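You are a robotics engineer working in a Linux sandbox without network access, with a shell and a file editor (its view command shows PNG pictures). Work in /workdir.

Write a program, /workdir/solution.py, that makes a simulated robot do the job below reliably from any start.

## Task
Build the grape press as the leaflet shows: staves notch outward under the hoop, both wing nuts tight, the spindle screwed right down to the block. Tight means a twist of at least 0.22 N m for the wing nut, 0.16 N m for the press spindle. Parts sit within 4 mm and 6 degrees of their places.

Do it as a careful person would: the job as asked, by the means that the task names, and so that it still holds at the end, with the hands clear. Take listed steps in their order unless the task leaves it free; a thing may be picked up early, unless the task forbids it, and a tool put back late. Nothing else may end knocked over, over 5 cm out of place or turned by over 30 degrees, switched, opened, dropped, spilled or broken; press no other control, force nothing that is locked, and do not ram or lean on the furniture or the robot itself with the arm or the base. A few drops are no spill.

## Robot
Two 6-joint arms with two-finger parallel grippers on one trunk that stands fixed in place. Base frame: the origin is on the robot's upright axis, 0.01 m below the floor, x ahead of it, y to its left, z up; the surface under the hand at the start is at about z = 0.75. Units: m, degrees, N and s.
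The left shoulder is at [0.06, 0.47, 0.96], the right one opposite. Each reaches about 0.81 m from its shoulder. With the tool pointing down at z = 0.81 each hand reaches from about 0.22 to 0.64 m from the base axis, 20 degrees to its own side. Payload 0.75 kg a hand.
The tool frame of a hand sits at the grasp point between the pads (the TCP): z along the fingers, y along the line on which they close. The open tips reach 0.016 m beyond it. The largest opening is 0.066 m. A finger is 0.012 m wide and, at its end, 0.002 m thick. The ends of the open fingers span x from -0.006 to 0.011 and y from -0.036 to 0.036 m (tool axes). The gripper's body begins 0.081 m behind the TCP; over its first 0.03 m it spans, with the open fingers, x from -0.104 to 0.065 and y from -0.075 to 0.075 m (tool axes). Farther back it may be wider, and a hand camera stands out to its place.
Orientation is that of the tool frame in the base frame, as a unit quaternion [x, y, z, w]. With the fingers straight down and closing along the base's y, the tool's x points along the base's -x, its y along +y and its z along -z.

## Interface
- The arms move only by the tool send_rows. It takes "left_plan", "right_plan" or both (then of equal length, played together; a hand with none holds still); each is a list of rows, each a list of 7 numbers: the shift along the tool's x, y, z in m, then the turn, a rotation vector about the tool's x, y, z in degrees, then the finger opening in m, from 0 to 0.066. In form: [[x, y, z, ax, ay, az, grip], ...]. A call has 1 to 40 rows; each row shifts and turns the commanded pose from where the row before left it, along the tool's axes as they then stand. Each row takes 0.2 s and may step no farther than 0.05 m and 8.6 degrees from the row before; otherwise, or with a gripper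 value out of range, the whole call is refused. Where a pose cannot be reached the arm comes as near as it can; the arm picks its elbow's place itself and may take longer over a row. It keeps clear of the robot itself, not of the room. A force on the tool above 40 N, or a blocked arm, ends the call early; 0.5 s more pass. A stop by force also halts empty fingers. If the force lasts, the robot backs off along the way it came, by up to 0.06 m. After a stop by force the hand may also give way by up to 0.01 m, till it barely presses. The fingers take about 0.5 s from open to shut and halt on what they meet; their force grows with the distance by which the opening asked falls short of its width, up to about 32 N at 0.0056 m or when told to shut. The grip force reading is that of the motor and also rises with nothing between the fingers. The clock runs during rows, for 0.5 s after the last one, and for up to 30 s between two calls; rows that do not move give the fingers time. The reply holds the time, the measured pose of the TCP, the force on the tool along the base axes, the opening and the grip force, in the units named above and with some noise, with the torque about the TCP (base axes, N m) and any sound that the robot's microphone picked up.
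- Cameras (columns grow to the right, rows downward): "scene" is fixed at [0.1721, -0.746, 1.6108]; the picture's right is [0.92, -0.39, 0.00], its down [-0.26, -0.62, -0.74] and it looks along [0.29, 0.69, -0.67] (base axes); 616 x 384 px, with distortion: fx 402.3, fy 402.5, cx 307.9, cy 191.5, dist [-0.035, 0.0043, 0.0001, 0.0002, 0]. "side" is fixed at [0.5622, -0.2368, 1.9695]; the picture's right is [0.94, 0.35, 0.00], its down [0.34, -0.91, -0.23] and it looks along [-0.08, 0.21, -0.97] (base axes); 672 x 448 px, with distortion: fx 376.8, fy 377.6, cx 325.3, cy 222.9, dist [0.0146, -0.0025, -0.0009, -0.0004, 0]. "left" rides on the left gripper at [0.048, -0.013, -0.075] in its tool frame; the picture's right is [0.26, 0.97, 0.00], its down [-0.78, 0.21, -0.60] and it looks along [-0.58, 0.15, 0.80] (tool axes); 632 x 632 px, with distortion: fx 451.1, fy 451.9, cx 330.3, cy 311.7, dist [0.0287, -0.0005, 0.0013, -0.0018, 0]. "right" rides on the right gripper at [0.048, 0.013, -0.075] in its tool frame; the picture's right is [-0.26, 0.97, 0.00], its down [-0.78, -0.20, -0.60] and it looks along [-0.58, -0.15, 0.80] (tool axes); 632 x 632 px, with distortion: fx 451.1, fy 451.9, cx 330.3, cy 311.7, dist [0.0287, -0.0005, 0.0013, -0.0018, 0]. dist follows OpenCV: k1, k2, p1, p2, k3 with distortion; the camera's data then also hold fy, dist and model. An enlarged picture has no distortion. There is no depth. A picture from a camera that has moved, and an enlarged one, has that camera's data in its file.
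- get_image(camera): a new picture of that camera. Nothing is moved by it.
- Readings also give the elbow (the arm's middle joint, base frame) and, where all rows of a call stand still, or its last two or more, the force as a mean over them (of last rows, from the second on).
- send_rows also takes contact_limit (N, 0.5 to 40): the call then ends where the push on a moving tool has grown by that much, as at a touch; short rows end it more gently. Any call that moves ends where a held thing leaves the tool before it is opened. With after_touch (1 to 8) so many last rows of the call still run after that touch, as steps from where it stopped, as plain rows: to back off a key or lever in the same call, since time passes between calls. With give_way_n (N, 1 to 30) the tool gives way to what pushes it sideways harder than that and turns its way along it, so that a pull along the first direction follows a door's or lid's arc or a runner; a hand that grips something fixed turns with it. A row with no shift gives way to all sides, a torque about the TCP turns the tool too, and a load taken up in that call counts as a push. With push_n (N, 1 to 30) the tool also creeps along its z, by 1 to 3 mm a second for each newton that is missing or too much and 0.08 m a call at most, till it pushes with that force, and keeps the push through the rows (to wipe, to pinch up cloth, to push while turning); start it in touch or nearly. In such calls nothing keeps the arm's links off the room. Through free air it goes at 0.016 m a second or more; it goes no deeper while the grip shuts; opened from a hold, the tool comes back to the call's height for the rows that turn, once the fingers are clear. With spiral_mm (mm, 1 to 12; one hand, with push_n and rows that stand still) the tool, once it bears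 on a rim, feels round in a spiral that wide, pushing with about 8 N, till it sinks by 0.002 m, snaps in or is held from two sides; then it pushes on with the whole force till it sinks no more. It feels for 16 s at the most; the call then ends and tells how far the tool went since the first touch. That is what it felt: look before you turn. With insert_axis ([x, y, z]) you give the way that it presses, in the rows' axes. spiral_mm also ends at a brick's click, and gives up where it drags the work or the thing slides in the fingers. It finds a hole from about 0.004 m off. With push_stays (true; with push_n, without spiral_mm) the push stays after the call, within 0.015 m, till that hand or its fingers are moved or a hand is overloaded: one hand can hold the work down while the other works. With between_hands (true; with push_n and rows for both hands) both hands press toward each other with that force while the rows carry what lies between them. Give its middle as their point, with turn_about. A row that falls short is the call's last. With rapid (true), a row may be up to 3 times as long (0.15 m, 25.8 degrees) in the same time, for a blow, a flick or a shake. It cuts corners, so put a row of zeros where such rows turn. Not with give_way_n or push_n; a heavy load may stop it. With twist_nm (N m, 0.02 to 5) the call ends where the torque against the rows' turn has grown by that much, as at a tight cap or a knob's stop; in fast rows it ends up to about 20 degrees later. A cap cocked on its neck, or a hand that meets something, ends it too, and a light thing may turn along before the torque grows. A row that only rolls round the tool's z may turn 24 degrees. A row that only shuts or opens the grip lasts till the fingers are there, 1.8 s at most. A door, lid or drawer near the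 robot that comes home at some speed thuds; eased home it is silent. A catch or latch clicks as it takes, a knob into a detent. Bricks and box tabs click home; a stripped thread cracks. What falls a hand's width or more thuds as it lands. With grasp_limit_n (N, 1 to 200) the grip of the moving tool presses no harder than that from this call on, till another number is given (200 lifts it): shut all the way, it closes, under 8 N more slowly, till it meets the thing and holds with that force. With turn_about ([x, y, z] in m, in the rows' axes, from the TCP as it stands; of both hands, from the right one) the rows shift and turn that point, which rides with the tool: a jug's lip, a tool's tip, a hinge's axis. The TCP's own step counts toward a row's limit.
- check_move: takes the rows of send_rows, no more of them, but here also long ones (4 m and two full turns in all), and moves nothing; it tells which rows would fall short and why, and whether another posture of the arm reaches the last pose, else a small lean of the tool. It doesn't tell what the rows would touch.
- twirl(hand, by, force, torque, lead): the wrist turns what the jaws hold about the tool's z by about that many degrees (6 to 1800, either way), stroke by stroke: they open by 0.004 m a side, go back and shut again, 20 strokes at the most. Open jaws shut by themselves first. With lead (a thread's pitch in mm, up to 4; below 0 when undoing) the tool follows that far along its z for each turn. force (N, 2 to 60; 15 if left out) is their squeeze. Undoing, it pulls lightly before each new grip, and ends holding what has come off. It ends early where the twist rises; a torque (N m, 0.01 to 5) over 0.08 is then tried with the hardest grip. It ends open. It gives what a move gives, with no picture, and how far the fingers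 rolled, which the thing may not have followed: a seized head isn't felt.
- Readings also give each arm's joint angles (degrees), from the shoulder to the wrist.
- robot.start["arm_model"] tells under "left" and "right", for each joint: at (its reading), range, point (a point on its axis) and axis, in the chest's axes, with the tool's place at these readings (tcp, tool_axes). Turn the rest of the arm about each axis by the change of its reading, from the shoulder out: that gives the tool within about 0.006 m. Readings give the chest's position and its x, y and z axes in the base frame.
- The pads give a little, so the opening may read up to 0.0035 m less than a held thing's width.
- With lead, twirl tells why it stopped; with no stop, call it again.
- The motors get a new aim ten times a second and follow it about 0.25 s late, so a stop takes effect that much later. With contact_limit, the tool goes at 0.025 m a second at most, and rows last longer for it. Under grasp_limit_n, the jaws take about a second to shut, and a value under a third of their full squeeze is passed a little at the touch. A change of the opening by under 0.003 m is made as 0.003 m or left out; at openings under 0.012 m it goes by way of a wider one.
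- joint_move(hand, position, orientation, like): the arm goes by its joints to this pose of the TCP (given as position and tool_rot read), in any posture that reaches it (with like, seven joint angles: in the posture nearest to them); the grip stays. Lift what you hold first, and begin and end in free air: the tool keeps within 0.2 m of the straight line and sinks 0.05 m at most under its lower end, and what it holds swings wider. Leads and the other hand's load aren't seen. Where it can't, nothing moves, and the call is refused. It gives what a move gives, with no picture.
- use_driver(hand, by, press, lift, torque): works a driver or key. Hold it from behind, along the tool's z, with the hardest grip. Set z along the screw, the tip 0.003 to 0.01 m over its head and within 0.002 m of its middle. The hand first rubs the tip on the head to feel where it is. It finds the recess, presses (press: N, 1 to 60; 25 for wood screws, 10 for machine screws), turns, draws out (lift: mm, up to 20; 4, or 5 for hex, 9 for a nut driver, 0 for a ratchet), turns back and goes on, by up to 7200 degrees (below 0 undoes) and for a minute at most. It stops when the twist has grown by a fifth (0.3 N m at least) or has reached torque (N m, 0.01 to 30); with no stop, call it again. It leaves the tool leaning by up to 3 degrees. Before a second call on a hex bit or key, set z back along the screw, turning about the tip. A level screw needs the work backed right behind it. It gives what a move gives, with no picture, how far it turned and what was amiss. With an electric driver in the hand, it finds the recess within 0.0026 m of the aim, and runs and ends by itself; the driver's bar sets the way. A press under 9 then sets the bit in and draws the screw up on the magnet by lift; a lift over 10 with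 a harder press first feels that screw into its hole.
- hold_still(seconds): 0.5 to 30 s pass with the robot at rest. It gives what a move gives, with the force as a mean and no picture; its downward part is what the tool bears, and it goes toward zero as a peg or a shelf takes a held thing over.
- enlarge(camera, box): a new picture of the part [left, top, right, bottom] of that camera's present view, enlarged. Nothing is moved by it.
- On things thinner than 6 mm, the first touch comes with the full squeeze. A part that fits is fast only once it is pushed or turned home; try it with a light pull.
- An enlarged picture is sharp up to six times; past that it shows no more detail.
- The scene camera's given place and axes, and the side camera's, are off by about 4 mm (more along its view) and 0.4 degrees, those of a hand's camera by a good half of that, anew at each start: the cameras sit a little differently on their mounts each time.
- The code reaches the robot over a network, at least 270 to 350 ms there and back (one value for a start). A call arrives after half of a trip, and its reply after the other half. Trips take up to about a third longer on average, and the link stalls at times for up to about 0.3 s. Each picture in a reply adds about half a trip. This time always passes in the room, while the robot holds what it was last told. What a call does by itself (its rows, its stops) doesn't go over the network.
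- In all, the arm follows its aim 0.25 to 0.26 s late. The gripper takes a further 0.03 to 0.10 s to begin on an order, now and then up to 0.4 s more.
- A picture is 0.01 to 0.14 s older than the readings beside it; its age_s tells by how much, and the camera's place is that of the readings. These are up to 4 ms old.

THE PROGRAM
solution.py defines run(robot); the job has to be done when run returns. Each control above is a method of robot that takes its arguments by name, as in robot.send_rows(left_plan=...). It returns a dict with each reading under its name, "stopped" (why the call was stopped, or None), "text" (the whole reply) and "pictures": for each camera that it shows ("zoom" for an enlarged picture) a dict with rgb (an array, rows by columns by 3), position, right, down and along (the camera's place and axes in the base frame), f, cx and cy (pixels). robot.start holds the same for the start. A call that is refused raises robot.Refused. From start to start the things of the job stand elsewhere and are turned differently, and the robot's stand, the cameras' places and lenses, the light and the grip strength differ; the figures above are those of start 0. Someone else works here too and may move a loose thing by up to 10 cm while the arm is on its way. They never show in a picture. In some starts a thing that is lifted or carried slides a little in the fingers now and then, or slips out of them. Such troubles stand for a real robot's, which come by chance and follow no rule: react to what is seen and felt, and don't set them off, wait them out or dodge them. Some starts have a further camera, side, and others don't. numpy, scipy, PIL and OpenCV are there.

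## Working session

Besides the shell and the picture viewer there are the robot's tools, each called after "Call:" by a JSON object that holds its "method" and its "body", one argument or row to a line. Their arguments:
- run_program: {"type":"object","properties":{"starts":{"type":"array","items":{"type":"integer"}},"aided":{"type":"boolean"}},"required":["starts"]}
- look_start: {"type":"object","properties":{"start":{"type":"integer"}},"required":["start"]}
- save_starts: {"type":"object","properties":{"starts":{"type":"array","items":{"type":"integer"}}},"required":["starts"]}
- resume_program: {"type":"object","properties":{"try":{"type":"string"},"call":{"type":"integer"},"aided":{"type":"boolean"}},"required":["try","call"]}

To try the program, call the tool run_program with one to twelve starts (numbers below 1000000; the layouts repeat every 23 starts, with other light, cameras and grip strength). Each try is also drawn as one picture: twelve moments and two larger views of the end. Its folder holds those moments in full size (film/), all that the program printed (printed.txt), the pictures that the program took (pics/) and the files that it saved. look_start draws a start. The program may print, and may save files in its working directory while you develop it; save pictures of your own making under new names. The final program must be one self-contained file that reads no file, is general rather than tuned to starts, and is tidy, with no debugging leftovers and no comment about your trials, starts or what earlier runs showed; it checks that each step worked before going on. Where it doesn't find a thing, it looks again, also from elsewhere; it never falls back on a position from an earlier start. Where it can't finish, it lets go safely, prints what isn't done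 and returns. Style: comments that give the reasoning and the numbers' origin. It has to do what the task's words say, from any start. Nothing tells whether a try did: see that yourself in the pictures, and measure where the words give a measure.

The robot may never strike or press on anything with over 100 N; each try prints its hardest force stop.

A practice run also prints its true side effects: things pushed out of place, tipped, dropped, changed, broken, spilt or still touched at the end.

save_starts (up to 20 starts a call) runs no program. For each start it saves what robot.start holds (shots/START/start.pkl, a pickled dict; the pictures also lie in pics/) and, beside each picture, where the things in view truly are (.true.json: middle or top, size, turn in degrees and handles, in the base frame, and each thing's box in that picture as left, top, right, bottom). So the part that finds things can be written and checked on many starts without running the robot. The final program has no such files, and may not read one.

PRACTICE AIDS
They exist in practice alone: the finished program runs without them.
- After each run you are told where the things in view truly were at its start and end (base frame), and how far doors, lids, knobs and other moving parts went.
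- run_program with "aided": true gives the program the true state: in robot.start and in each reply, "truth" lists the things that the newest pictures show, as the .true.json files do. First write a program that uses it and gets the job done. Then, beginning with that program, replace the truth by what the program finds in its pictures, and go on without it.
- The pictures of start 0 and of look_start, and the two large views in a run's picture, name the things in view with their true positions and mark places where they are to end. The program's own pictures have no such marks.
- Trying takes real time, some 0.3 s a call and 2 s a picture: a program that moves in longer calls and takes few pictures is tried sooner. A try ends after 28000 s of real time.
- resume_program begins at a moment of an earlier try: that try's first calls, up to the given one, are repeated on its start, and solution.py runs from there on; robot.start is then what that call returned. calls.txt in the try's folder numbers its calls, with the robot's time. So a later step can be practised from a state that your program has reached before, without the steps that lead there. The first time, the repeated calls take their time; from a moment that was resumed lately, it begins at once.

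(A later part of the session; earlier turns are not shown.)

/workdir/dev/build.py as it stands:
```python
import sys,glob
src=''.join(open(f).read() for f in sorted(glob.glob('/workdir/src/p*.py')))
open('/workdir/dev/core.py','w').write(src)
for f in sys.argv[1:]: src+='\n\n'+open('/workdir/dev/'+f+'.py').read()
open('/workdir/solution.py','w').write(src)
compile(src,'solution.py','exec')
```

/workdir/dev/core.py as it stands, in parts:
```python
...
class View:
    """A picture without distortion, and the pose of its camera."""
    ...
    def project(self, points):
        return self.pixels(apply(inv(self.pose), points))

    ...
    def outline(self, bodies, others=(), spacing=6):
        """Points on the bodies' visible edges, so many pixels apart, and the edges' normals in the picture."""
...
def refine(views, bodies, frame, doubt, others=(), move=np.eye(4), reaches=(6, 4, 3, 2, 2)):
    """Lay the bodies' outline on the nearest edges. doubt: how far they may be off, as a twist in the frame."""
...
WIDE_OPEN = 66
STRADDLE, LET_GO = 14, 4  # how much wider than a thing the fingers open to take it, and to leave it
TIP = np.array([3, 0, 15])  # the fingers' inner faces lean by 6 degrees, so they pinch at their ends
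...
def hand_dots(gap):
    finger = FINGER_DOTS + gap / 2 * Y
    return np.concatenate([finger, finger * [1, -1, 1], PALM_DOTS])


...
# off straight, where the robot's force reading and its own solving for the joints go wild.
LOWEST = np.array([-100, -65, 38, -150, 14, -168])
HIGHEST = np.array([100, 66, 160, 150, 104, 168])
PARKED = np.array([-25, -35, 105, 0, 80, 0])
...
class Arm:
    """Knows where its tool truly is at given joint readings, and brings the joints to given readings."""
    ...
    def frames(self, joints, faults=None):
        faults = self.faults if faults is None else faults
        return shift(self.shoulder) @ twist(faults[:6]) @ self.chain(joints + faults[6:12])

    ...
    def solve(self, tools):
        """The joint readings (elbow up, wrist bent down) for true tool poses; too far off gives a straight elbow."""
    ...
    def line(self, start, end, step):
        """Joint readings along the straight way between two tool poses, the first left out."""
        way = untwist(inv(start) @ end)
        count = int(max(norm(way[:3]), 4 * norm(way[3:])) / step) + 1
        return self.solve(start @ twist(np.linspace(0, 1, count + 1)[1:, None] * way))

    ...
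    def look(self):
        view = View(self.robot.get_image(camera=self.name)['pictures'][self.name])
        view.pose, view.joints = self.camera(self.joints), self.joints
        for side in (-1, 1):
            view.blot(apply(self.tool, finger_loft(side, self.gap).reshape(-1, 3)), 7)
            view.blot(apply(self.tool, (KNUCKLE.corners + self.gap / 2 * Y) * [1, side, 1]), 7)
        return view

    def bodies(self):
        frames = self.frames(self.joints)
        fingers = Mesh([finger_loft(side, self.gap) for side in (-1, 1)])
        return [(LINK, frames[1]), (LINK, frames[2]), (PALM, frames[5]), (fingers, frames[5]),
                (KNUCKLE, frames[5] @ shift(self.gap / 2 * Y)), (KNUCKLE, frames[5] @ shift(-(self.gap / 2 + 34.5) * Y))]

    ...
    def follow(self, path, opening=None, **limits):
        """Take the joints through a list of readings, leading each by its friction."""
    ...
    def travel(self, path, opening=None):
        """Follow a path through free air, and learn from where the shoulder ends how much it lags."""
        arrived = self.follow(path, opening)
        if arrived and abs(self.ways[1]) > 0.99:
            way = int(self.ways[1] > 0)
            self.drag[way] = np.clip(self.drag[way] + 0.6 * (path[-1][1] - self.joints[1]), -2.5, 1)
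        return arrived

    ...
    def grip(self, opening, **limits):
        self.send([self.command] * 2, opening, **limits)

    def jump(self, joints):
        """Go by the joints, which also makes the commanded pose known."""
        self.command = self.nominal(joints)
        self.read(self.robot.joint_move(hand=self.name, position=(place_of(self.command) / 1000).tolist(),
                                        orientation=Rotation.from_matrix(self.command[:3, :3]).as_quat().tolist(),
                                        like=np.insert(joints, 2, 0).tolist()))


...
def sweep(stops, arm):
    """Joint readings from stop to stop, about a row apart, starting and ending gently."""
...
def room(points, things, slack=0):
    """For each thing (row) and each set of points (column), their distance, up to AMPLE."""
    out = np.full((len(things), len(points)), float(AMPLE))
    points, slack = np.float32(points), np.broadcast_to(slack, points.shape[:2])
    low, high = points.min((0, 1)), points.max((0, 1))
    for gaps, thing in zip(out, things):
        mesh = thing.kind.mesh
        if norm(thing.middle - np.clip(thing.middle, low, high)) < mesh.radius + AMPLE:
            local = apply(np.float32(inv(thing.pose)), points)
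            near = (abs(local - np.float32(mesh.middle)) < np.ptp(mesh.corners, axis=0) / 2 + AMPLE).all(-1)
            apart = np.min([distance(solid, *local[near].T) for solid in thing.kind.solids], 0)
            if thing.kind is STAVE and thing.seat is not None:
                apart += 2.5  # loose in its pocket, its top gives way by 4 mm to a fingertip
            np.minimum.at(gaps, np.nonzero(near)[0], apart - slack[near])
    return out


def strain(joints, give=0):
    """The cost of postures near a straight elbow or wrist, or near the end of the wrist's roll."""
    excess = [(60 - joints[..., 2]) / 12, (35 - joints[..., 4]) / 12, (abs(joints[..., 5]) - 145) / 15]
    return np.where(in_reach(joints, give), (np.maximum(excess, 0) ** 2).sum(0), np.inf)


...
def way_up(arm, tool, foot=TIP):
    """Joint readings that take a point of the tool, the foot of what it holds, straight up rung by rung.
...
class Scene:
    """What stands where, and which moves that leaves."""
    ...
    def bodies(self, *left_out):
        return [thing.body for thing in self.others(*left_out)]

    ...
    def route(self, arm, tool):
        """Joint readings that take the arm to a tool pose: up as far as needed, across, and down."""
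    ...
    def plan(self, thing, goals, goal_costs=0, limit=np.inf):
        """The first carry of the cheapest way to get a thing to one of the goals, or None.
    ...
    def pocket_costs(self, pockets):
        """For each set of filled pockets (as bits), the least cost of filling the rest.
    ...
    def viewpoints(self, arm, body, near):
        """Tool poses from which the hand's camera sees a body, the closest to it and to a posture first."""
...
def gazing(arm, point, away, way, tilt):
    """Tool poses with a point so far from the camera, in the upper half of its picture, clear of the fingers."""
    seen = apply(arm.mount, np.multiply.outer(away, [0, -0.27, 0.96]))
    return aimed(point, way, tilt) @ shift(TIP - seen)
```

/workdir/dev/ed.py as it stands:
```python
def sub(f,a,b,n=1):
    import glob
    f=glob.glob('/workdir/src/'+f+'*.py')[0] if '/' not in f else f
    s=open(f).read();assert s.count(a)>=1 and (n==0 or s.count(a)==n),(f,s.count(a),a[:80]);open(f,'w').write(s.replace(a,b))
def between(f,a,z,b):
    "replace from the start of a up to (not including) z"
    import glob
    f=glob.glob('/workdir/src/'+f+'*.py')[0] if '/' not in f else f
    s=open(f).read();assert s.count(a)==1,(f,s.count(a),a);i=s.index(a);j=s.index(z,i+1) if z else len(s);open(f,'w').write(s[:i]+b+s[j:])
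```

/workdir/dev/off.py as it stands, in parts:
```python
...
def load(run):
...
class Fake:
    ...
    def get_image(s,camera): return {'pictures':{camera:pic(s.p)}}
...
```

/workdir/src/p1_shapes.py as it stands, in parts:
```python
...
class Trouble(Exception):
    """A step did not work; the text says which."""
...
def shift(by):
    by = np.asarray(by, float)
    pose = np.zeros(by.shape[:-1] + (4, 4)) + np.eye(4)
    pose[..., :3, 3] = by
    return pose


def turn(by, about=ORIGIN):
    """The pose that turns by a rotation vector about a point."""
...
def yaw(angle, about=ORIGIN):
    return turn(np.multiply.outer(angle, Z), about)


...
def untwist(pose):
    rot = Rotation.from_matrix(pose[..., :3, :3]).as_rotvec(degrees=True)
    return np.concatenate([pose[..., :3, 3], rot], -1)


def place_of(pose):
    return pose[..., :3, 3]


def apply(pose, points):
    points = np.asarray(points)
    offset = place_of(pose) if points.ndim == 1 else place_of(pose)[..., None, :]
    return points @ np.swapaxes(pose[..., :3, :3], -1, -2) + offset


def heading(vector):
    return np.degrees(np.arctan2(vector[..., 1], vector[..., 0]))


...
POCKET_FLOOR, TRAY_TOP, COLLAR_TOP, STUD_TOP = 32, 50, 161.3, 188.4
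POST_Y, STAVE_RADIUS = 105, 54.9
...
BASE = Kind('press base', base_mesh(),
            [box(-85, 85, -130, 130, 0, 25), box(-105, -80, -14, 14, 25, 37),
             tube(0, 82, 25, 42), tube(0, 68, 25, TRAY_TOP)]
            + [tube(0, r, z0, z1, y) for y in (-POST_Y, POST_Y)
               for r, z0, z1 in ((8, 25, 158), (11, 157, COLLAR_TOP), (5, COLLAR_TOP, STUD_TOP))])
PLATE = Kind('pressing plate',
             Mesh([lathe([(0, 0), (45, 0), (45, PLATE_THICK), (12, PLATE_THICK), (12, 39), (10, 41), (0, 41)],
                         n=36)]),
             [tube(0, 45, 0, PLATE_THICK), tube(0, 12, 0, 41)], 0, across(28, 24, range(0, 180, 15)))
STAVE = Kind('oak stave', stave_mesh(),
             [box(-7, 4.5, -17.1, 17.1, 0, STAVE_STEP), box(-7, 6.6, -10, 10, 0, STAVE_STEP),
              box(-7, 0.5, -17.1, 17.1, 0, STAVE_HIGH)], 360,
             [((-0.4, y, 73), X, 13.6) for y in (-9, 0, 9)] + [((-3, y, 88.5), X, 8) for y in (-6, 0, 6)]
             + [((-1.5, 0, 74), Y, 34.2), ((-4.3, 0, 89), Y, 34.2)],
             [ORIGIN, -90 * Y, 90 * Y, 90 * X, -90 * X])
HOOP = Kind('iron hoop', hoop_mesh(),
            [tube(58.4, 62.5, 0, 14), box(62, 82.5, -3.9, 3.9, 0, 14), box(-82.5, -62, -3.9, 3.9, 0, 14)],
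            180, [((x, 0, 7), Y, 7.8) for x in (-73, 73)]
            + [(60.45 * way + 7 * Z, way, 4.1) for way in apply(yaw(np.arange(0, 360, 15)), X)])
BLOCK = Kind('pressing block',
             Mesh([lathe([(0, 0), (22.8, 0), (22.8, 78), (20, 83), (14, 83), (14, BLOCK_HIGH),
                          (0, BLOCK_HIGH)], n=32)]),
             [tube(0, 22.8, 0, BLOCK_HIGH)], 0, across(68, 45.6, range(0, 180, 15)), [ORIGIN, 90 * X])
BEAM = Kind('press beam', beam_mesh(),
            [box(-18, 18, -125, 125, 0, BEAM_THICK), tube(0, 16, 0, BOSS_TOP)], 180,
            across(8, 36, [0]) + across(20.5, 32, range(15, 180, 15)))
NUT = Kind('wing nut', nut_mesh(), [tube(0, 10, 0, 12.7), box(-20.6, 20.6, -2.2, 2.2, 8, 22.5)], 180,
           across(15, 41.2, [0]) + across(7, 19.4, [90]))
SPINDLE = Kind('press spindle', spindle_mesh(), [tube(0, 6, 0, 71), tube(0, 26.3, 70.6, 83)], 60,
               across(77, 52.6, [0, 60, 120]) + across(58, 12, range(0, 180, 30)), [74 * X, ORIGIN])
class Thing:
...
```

```bash
cd /workdir/dev; python3 - <<'E'
from ed import *
sub('p4',"apart += 2.5  # loose in its pocket, its top gives way by 4 mm to a fingertip","apart += 4  # loose in its pocket, its top gives way by that much to a fingertip")
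sub('p3',"LOWEST = np.array([-100, -65, 38, -150, 14, -168])","LOWEST = np.array([-100, -65, 38, -150, 11, -168])")
E
cat > /workdir/src/p5_find.py <<'E'


# ---------------------------------------------------------------------------------------------
# Finding the press, calibrating the arms on it, and finding the parts
# ---------------------------------------------------------------------------------------------

SEEN = 0.33  # the support from which a fit counts


def level(pose, height):
    return shift([*place_of(pose)[:2], height]) @ yaw(heading(pose[:3, 0]))


class Lookout:
    """Builds the scene from pictures and keeps it up to date."""

    def __init__(self, robot):
        self.robot = robot
        self.arms = [Arm(robot, name) for name in ('left', 'right')]
        self.fixed = [name for name in ('side', 'scene') if name in robot.start['pictures']]
        self.fixes = {name: np.eye(4) for name in self.fixed}  # from a fixed camera's given pose to its true one
        self.scene = None

    def go(self, arm, tool, opening=None):
        """Take an arm to a tool pose, with the other one out of the way."""
        for other in self.arms:
            if other is not arm:
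                self.park(other)
        self.drive(arm, tool, opening)

    def drive(self, arm, tool, opening=None):
        for _ in range(4):  # near a straight elbow, the joints' friction alone can stop a call
            if arm.travel(self.scene.route(arm, tool), opening):
                return
        raise Trouble(f'the {arm.name} arm keeps being stopped ({arm.stopped})')

    def park(self, arm):
        if abs(arm.joints - PARKED).max() > 8:
            self.drive(arm, arm.frames(PARKED)[5])

    def picture(self, camera):
        view = View(self.robot.get_image(camera=camera)['pictures'][camera])
        view.pose = self.fixes[camera] @ view.pose
        return view

    def enlarged(self, camera, point, width):
        """A fixed camera's picture of a patch so wide round a point, or None if that is out of its view."""
        whole = View(self.robot.start['pictures'][camera])
        whole.pose = self.fixes[camera] @ whole.pose
        centre = whole.project(point)
        if (abs(centre - whole.size / 2) > whole.size / 2).any():
            return None
        share = np.clip(width * whole.f / norm(point - place_of(whole.pose)) / whole.size.min(), 1 / 6, 1)
        half = share * whole.size / 2
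        centre = np.clip(centre, half, whole.size - half)
        view = View(self.robot.enlarge(camera=camera, box=np.int32(np.r_[centre - half, centre + half]).tolist())
                    ['pictures']['zoom'])
        view.pose = self.fixes[camera] @ view.pose
        return view

    def find_base(self):
        for arm in self.arms:
            arm.travel(sweep([arm.joints, PARKED], arm))
            arm.jump(PARKED)
        guess = shift([540, 0, 745])  # before the robot, on a table at about 0.75 m, spout towards it
        fit = locate([self.picture(camera) for camera in self.fixed], [(BASE.mesh, guess)], guess,
                     [200, 260, 0, 0, 0, 25], [200, 200, 8, 0.2, 0.2, 25], tries=12)
        pose = fit.move @ guess
        self.scene = Scene(self.arms, Thing(BASE, level(pose, np.clip(pose[2, 3], 720, 770))))
        self.middle = self.scene.base.pose @ shift(80 * Z)
        for camera in self.fixed:
            view = self.enlarged(camera, place_of(self.middle), 330)
            fit = locate([view], [self.scene.base.body], self.middle, [20, 20, 0, 0, 0, 3], [15, 15, 15, 0.6, 0.6, 2])
            self.fixes[camera] = inv(fit.move)

    def calibrate(self, arm):
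        """Look at the press base from postures as unlike each other as can be had high above the table."""
        base = self.scene.base
        point = apply(base.pose, TRAY_TOP * Z)
        away, way, tilt, roll = (a.ravel() for a in np.meshgrid(
            [270, 350, 430], heading(point - arm.shoulder) + np.arange(-50, 51, 25), [25, 40, 55, 70], [0, -70, 70, 150]))
        tools = gazing(arm, point, away, way, tilt)
        sight = point - place_of(tools @ arm.mount)
        tools = turn(sight * (roll / away)[:, None], point) @ tools
        joints = arm.solve(tools)
        dots = apply(inv(base.pose) @ tools, hand_dots(WIDE_OPEN))
        # 50 mm over the studs and short of the leaflet: the uncalibrated hand may be 25 mm off.
        joints = joints[(strain(joints) < 1) & (dots[..., 2].min(1) > STUD_TOP + 50) & (dots[..., 0].max(1) < 90)]
        chosen = [joints[abs(joints[:, [3, 5]]).sum(1).argmin()]]
        while len(chosen) < 9:
            unlike = norm((joints[:, None] - chosen) * [3, 2, 1.5, 1, 1.5, 0.6], axis=2).min(1)
            chosen.append(joints[unlike.argmax()])
        views = []
        while chosen:
            joints = chosen.pop(abs(np.array(chosen) - arm.joints).max(1).argmin())
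            self.go(arm, arm.frames(joints)[5], WIDE_OPEN if len(chosen) % 2 else 50)
            views.append(arm.look())
            span = np.array([0, 0, 25, 10, 10, 9]) * (1 if len(arm.sightings) < 4 else 0.4)
            fit = locate(views[-1:], [base.body], views[-1].pose, span, [30, 30, 30, 9, 9, 9], tries=5)
            fit = refine(views[-1:], [base.body], self.middle, [50] * 6, move=fit.move, reaches=(2,))
            if fit.support > 0.45:
                arm.sight(views[-1], fit, self.middle)
                arm.calibrate()
        if len(arm.sightings) < 5 or np.median(arm.calibrate()) > 4:
            raise Trouble(f'the {arm.name} arm could not be calibrated on the press base')
        return views
E
cat > /workdir/dev/tools.py <<'E'
# ---- development layer: logging and overlays ----
import pickle, time, os, sys, traceback
np.set_printoptions(suppress=True,linewidth=200,precision=1)
LOG=[];T0=time.time();STATE={'n':0,'clock':0,'truth':[],'k':0}
class Rec:
    def __init__(s,robot):
        s.r=robot;s.start=robot.start;s.Refused=robot.Refused;LOG.append(('start',{},dict(robot.start),0));STATE['truth']=robot.start.get('truth',[])
    def __getattr__(s,n):
        if n.startswith('_'): raise AttributeError(n)
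        def f(**k):
            r=getattr(s.r,n)(**k);STATE['n']+=1;STATE['clock']=r.get('clock',STATE['clock']);STATE['last']=r
            if r.get('truth'): STATE['truth']=r['truth']
            q=dict(r);q['pictures']={c:{a:b for a,b in p.items() if a!='rgb'} for c,p in r['pictures'].items()}
            LOG.append((n,k,q,STATE['n']))
            extra=[l for l in r['text'].split('\n') if not l.startswith(('clock','left_','right_','left joints','right joints','chest','taken'))]
            if extra and n not in('get_image','enlarge'): say('  !',n,' | '.join(extra)[:400])
            return r
        return f
def say(*a):
    with open('trace.txt','a') as f: print(f"[{STATE['n']} {STATE['clock']:.0f}s]",*a,file=f)
def draw(v,bodies,others=(),col=(0,255,0),im=None):
    if im is None: im=v.rgb.copy()
    if len(bodies):
        p,n=v.outline(bodies,others,4)
        for u in v.project(p): im[int(round(u[1])),int(round(u[0]))]=col
    return im
def snap(tag,views,bodies=(),others=()):
    STATE['k']+=1
    for i,v in enumerate(views): cv2.imwrite(f"d{STATE['n']:04d}_{STATE['k']:03d}_{tag}{i}.jpg",draw(v,bodies,others)[...,::-1],[cv2.IMWRITE_JPEG_QUALITY,92,cv2.IMWRITE_JPEG_SAMPLING_FACTOR,cv2.IMWRITE_JPEG_SAMPLING_FACTOR_444])
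_locate=locate
def locate(views,bodies,frame,span,doubt,others=(),**k):
    f=_locate(views,bodies,frame,span,doubt,others,**k);tag=sys._getframe(1).f_code.co_name
    if tag not in QUIET:
        say('   ',tag,f'sup {f.support:.2f} n {f.count}',untwist(inv(frame)@f.move@frame),'sd',np.sqrt(np.diag(inv(f.sureness+np.diag(1/np.square(doubt,dtype=float))))))
        snap(tag,views,[(m,f.move@p) for m,p in bodies],others)
    return f
QUIET=set()
KINDS={k.name:k for k in(BASE,PLATE,STAVE,HOOP,BLOCK,BEAM,NUT,SPINDLE)}
def truth_things(job):
    for t in LOG[0][2]['truth']:
        k=KINDS.get(t['name'])
        if k:
            th=Thing(k,shift([t['centre'][0]*1000,t['centre'][1]*1000,job.scene.table])@yaw(t['yaw']+(90 if k in(HOOP,BEAM) else 0))@k.rests[0]);th.rest=k.rests[0];job.scene.things.append(th)
def save(job,tag):
    T=job.scene.things
    d=dict(things=[{**t.__dict__,'kind':t.kind.name} for t in T],arms=[{**{k:v for k,v in a.__dict__.items() if k!='robot'},'held':T.index(a.held) if a.held else None} for a in job.arms],
           job={k:v for k,v in job.__dict__.items() if k not in('robot','arms','scene','views')})
    pickle.dump(d,open(f"ck_{STATE['n']}.pkl",'wb'));pickle.dump(LOG,open('log.pkl','wb'));say('CKPT',tag,f'real {time.time()-T0:.0f} cpu {time.process_time():.0f}')
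def restore(job,path):
    d=pickle.load(open(path,'rb'));T=[];K={k.name:k for k in globals().values() if isinstance(k,Kind)}
    for t in d['things']:
        th=Thing(K[t['kind']],t['pose']);th.__dict__.update({**t,'kind':K[t['kind']]});T.append(th)
    job.scene=Scene(job.arms,T[0]);job.scene.things=T;job.__dict__.update(d['job'])
    for a,x in zip(job.arms,d['arms']):
        now=a.joints;a.__dict__.update({**x,'held':None if x['held'] is None else T[x['held']]});say('resume diff',now-a.joints);a.joints=now
    STATE['n']=int(path.split('_')[-1][:-4])
def guarded(f):
    def run(robot):
        try: f(Rec(robot))
        except Exception: say(traceback.format_exc());print(traceback.format_exc()[-600:])
        finally: pickle.dump(LOG,open('log.pkl','wb'));say('END',f'real {time.time()-T0:.0f} cpu {time.process_time():.0f}')
    return run
E
cat > /workdir/src/p6_job.py <<'E'


# ---------------------------------------------------------------------------------------------
# Taking and placing
# ---------------------------------------------------------------------------------------------

def above(pose, height):
    return shift(height * Z) @ pose


class Handler(Lookout):
    """Takes parts and puts them down."""

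    def inspect(self, arm, thing, near, span):
        """Look at a thing from close by and correct its pose. False if it is not there."""
        for tool in itertools.islice(self.scene.viewpoints(arm, thing.body, near), 0, 12, 6):
            self.go(arm, tool, WIDE_OPEN)
            fit = locate([arm.look()], [thing.body], shift(thing.middle), [span, span, 0, 0, 0, span],
                         [span, span, 0.7, 0.2, 0.2, span], self.scene.bodies(thing))
            if fit.support > SEEN and fit.count > 25:
                thing.pose = fit.move @ thing.pose
                return True
        return False

    def take(self, thing, carry):
        arm = carry.arm
        self.go(arm, above(thing.pose @ carry.grasp, 30), carry.width + STRADDLE)
        arm.settle(above(thing.pose @ carry.grasp, 26), within=(2, 4))
        arm.settle(thing.pose @ carry.grasp, within=(1, 1))
        fit = locate([arm.look()], [thing.body], shift(apply(arm.tool, TIP)), [3, 3, 0, 0, 0, 3],
                     [1, 1, 0.5, 0.2, 0.2, 1], self.scene.bodies(thing))
        thing.pose = fit.move @ thing.pose
        arm.settle(thing.pose @ carry.grasp, within=(0.8, 0.8))
        arm.grip(0)
        arm.held, arm.in_hand = thing, inv(arm.tool) @ thing.pose
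        arm.travel(way_up(arm, arm.tool, place_of(arm.in_hand))[1:4])
        return self.check_hold(arm)

    def check_hold(self, arm, view=None):
        thing = arm.held
        pose = arm.tool @ arm.in_hand
        fit = locate([view or arm.look()], [(thing.kind.mesh, pose)], arm.tool @ shift(TIP), [4, 0, 4, 3, 8, 3],
                     [3, 1, 3, 3, 8, 3])
        arm.in_hand = inv(arm.tool) @ fit.move @ pose
        return fit.support > SEEN

    def resight(self, arm, view):
        others = self.scene.bodies(self.scene.base) + ([(arm.held.kind.mesh, arm.tool @ arm.in_hand)] if arm.held else [])
        fit = locate([view], [self.scene.base.body], self.middle, [0] * 6, [1, 1, 1, 0.3, 0.3, 0.3], others)
        if fit.support > 0.45 and fit.count > 60:
            arm.sight(view, fit, self.middle)
            arm.calibrate()

    def release(self, arm):
        thing = arm.held
        thing.pose = arm.tool @ arm.in_hand
        arm.grip(arm.gap + LET_GO)
        arm.held = None
        arm.travel(way_up(arm, arm.tool)[1:4])
E
cat > /workdir/dev/x1.py <<'E'
def tr(name,p):
    c=[t for t in STATE['truth'] if t['name']==name]
    if c:
        t=min(c,key=lambda t:norm(np.array(t['centre'])*1000-p));return t['centre'],t['yaw'],t['tilt'],t['foot_top_z']
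def off(arm,target): return untwist(inv(target)@arm.tool@arm.in_hand)
_settle=Arm.settle
def settle(s,tool,point=TIP,**k):
    n=STATE['n'];r=_settle(s,tool,point,**k);say('   settle',r,STATE['n']-n,apply(s.tool,point)-apply(tool,point),'q',s.joints,'drag',s.drag);return r
Arm.settle=settle
def put(job,arm,target,depth):
    foot=lambda:place_of(arm.in_hand)
    job.go(arm,above(target,depth+20)@inv(arm.in_hand))
    for h in(depth+12,depth+3):
        arm.settle(above(target,h)@inv(arm.in_hand),foot(),within=(1,1.5))
        v=arm.look();job.check_hold(arm,v);job.resight(arm,v)
    for c in job.fixed:
        z=job.enlarged(c,place_of(target),100);locate([z],[(arm.held.kind.mesh,arm.tool@arm.in_hand)],target,[0]*6,[1,1,1,1,1,1],job.scene.bodies()+arm.bodies())
    for t in range(4):
        arm.settle(above(target,depth+2)@inv(arm.in_hand),foot(),within=(.4,1))
        arm.follow(arm.line(arm.tool,above(target,depth-5)@inv(arm.in_hand),1.5));say('enter',off(arm,target))
        if off(arm,target)[2]<depth-2 or depth==0: break
    arm.follow(arm.line(arm.tool,above(target,-4)@inv(arm.in_hand),3));say('down',off(arm,target))
    job.check_hold(arm);say('down',off(arm,target))
def move(job,things,goals,depth,gc=0,keep=False):
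    for i in range(4):
        c,th=min(((job.scene.plan(t,goals,gc),t) for t in things),key=lambda x:x[0].cost if x[0] else 1e9);things=[th]
        ok=job.inspect(c.arm,th,c.arm.solve(th.pose@c.grasp),20);c=job.scene.plan(th,goals,gc)
        say('TAKE',th.kind.name,ok,c.arm.name,c.width,apply(c.grasp,TIP),'cost',round(c.cost,1),'goal',c.goal,'at',th.middle,tr(th.kind.name,th.middle))
        ok=job.take(th,c);say('held',ok,'gap',c.arm.gap,LOG[-2][2].get(c.arm.name+'_gripper_force'))
        c=job.scene.plan(th,goals,gc);say('PUT',c.goal,round(c.cost,1),untwist(c.target))
        put(job,c.arm,c.target,0 if c.goal is None else depth)
        if keep and c.goal is not None: return c
        job.release(c.arm);job.inspect(c.arm,th,c.arm.joints,4);say('LEFT',untwist(inv(c.target)@th.pose),tr(th.kind.name,th.middle))
        if c.goal is not None: th.seat=c.target;save(job,th.kind.name);return c
def survey_data(job):
    for c in job.fixed:
        for x in(380,680):
            for y in(-450,-150,150,450): job.enlarged(c,np.array([x,y,job.scene.table+30]),380)
@guarded
def run(robot):
    job=Handler(robot);job.find_base();survey_data(job);sc=job.scene;P=sc.base.pose
    for a in job.arms: job.calibrate(a);say('cal',a.faults,a.calibrate())
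    truth_things(job);save(job,'cal')
    get=lambda k:[t for t in sc.things if t.kind is k and t.seat is None]
    ring=lambda z,step,y=0:P@shift([0,y,z])@yaw(np.arange(0,360,step))
    move(job,get(PLATE),ring(50,15),0)
    pk=P@yaw(np.arange(8)*45)@shift([STAVE_RADIUS,0,32]);rest=sc.pocket_costs(pk);bits=0
    for i in range(3):
        gc=np.array([np.inf if bits>>k&1 else rest[bits|1<<k] for k in range(8)]);gc-=gc.min()
        bits|=1<<move(job,get(STAVE),pk,18,gc).goal
    move(job,get(BLOCK),ring(61,15),30)
    move(job,get(BEAM),ring(COLLAR_TOP,180),27)
E
cd /workdir; python3 dev/build.py tools x1
```

```text
(no output)
```

Call:
{"method": "run_program", "body": {
  "starts": [0,13],
  "aided": true
}}

```text
start 0: the program ran to its end; ended at 785 s after 499 calls; force stops 0; side effects: none; picture: runs/012_start0/film.png
truly, at the start (base frame, m): oak stave middle [0.621, 0.494, 0.797], turned -146.0 degrees; oak stave middle [0.477, 0.391, 0.797], turned 177.0 degrees; oak stave middle [0.474, 0.326, 0.797], turned 177.0 degrees; oak stave middle [0.386, 0.227, 0.797], turned 55.0 degrees; oak stave middle [0.746, 0.49, 0.797], turned 73.0 degrees; oak stave middle [0.567, 0.386, 0.797], turned 177.0 degrees; oak stave middle [0.563, 0.321, 0.797], turned 177.0 degrees; oak stave middle [0.668, 0.208, 0.797], turned 56.0 degrees; iron hoop middle [0.693, 0.353, 0.757], turned -82.0 degrees; pressing plate middle [0.325, -0.058, 0.77], turned -65.0 degrees; pressing block middle [0.529, -0.184, 0.792], turned -65.0 degrees; press beam middle [0.641, -0.332, 0.761], turned -85.0 degrees; wing nut middle [0.303, -0.242, 0.761], turned 141.0 degrees; wing nut middle [0.401, -0.303, 0.761], turned 139.0 degrees; press spindle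 middle [0.505, -0.289, 0.767], turned -140.0 degrees
truly, at the end (base frame, m): oak stave middle [0.621, 0.494, 0.797], turned -146.0 degrees; oak stave middle [0.491, 0.083, 0.84], turned 112.0 degrees; oak stave middle [0.488, 0.106, 0.836], turned 83.0 degrees; oak stave middle [0.541, 0.005, 0.833], turned -47.0 degrees; oak stave middle [0.746, 0.49, 0.797], turned 73.0 degrees; oak stave middle [0.567, 0.386, 0.797], turned 177.0 degrees; oak stave middle [0.563, 0.321, 0.797], turned 177.0 degrees; oak stave middle [0.668, 0.208, 0.797], turned 56.0 degrees; iron hoop middle [0.693, 0.353, 0.757], turned -82.0 degrees; pressing plate middle [0.507, 0.044, 0.824], turned -58.0 degrees; pressing block middle [0.507, 0.044, 0.858], turned -146.0 degrees; press beam middle [0.541, -0.41, 0.778], turned -98.0 degrees; wing nut middle [0.303, -0.242, 0.761], turned 141.0 degrees; wing nut middle [0.401, -0.303, 0.761], turned 139.0 degrees; press spindle middle [0.5, -0.291, 0.767], turned -134.0 degrees
Traceback (most recent call last):
  File "solution.py", line 1204, in run
    try: f(Rec(robot))
         ~^^^^^^^^^^^^
  File "solution.py", line 1261, in run
    move(job,get(BEAM),ring(COLLAR_TOP,180),27)
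    ~~~~^^^^^^^^^^^^^^^^^^^^^^^^^^^^^^^^^^^^^^^
  File "solution.py", line 1239, in move
    c=job.scene.plan(th,goals,gc);say('PUT',c.goal,round(c.cost,1),untwist(c.target))
                                            ^^^^^^
AttributeError: 'NoneType' object has no attribute 'goal'

start 13: the program ran to its end; ended at 485 s after 301 calls; force stops 5, the hardest at 40 N; side effects: bpress beam is still touched; picture: runs/012_start13/film.png
truly, at the start (base frame, m): oak stave middle [0.308, 0.388, 0.796], turned 118.0 degrees; oak stave middle [0.421, 0.319, 0.796], turned -176.0 degrees; oak stave middle [0.352, 0.303, 0.796], turned 153.0 degrees; oak stave middle [0.43, 0.189, 0.796], turned -176.0 degrees; oak stave middle [0.524, 0.436, 0.796], turned 28.0 degrees; oak stave middle [0.511, 0.325, 0.796], turned -176.0 degrees; oak stave middle [0.515, 0.261, 0.796], turned -176.0 degrees; oak stave middle [0.495, 0.152, 0.796], turned 70.0 degrees; iron hoop middle [0.683, 0.299, 0.755], turned -29.0 degrees; pressing plate middle [0.397, -0.207, 0.769], turned -27.0 degrees; pressing block middle [0.639, -0.106, 0.791], turned 154.0 degrees; press beam middle [0.688, -0.31, 0.759], turned -86.0 degrees; wing nut middle [0.28, -0.227, 0.76], turned -108.0 degrees; wing nut middle [0.471, -0.401, 0.76], turned -1.0 degrees; press spindle middle [0.537, -0.277, 0.766], turned -91.0 degrees
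truly, at the end (base frame, m): oak stave middle [0.449, 0.017, 0.832], turned 139.0 degrees; oak stave middle [0.44, -0.048, 0.835], turned -129.0 degrees; oak stave middle [0.352, 0.303, 0.796], turned 153.0 degrees; oak stave middle [0.43, 0.189, 0.796], turned -176.0 degrees; oak stave middle [0.532, -0.056, 0.832], turned -41.0 degrees; oak stave middle [0.511, 0.325, 0.796], turned -176.0 degrees; oak stave middle [0.515, 0.261, 0.796], turned -176.0 degrees; oak stave middle [0.495, 0.152, 0.796], turned 70.0 degrees; iron hoop middle [0.683, 0.299, 0.755], turned -29.0 degrees; pressing plate middle [0.491, -0.017, 0.823], turned 3.0 degrees; pressing block middle [0.491, -0.017, 0.857], turned 157.0 degrees; press beam middle [0.663, -0.317, 0.759], turned -86.0 degrees; wing nut middle [0.28, -0.227, 0.76], turned -108.0 degrees; wing nut middle [0.471, -0.401, 0.76], turned -1.0 degrees; press spindle middle [0.528, -0.278, 0.766], turned -148.0 degrees; leaflet middle [0.81, -0.038, 0.881], turned -87.0 degrees
^^
  File "solution.py", line 1221, in put
    job.go(arm,above(target,depth+20)@inv(arm.in_hand))
    ~~~~~~^^^^^^^^^^^^^^^^^^^^^^^^^^^^^^^^^^^^^^^^^^^^^
  File "solution.py", line 1007, in go
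    self.drive(arm, tool, opening)
    ~~~~~~~~~~^^^^^^^^^^^^^^^^^^^^
  File "solution.py", line 1013, in drive
    raise Trouble(f'the {arm.name} arm keeps being stopped ({arm.stopped})')
<run_path>.Trouble: the right arm keeps being stopped (stopped in row 4 (right hand): the force on the tool passed its limit at 40 N (the readings are from after the stop); the commanded pose is now the measured one)
```

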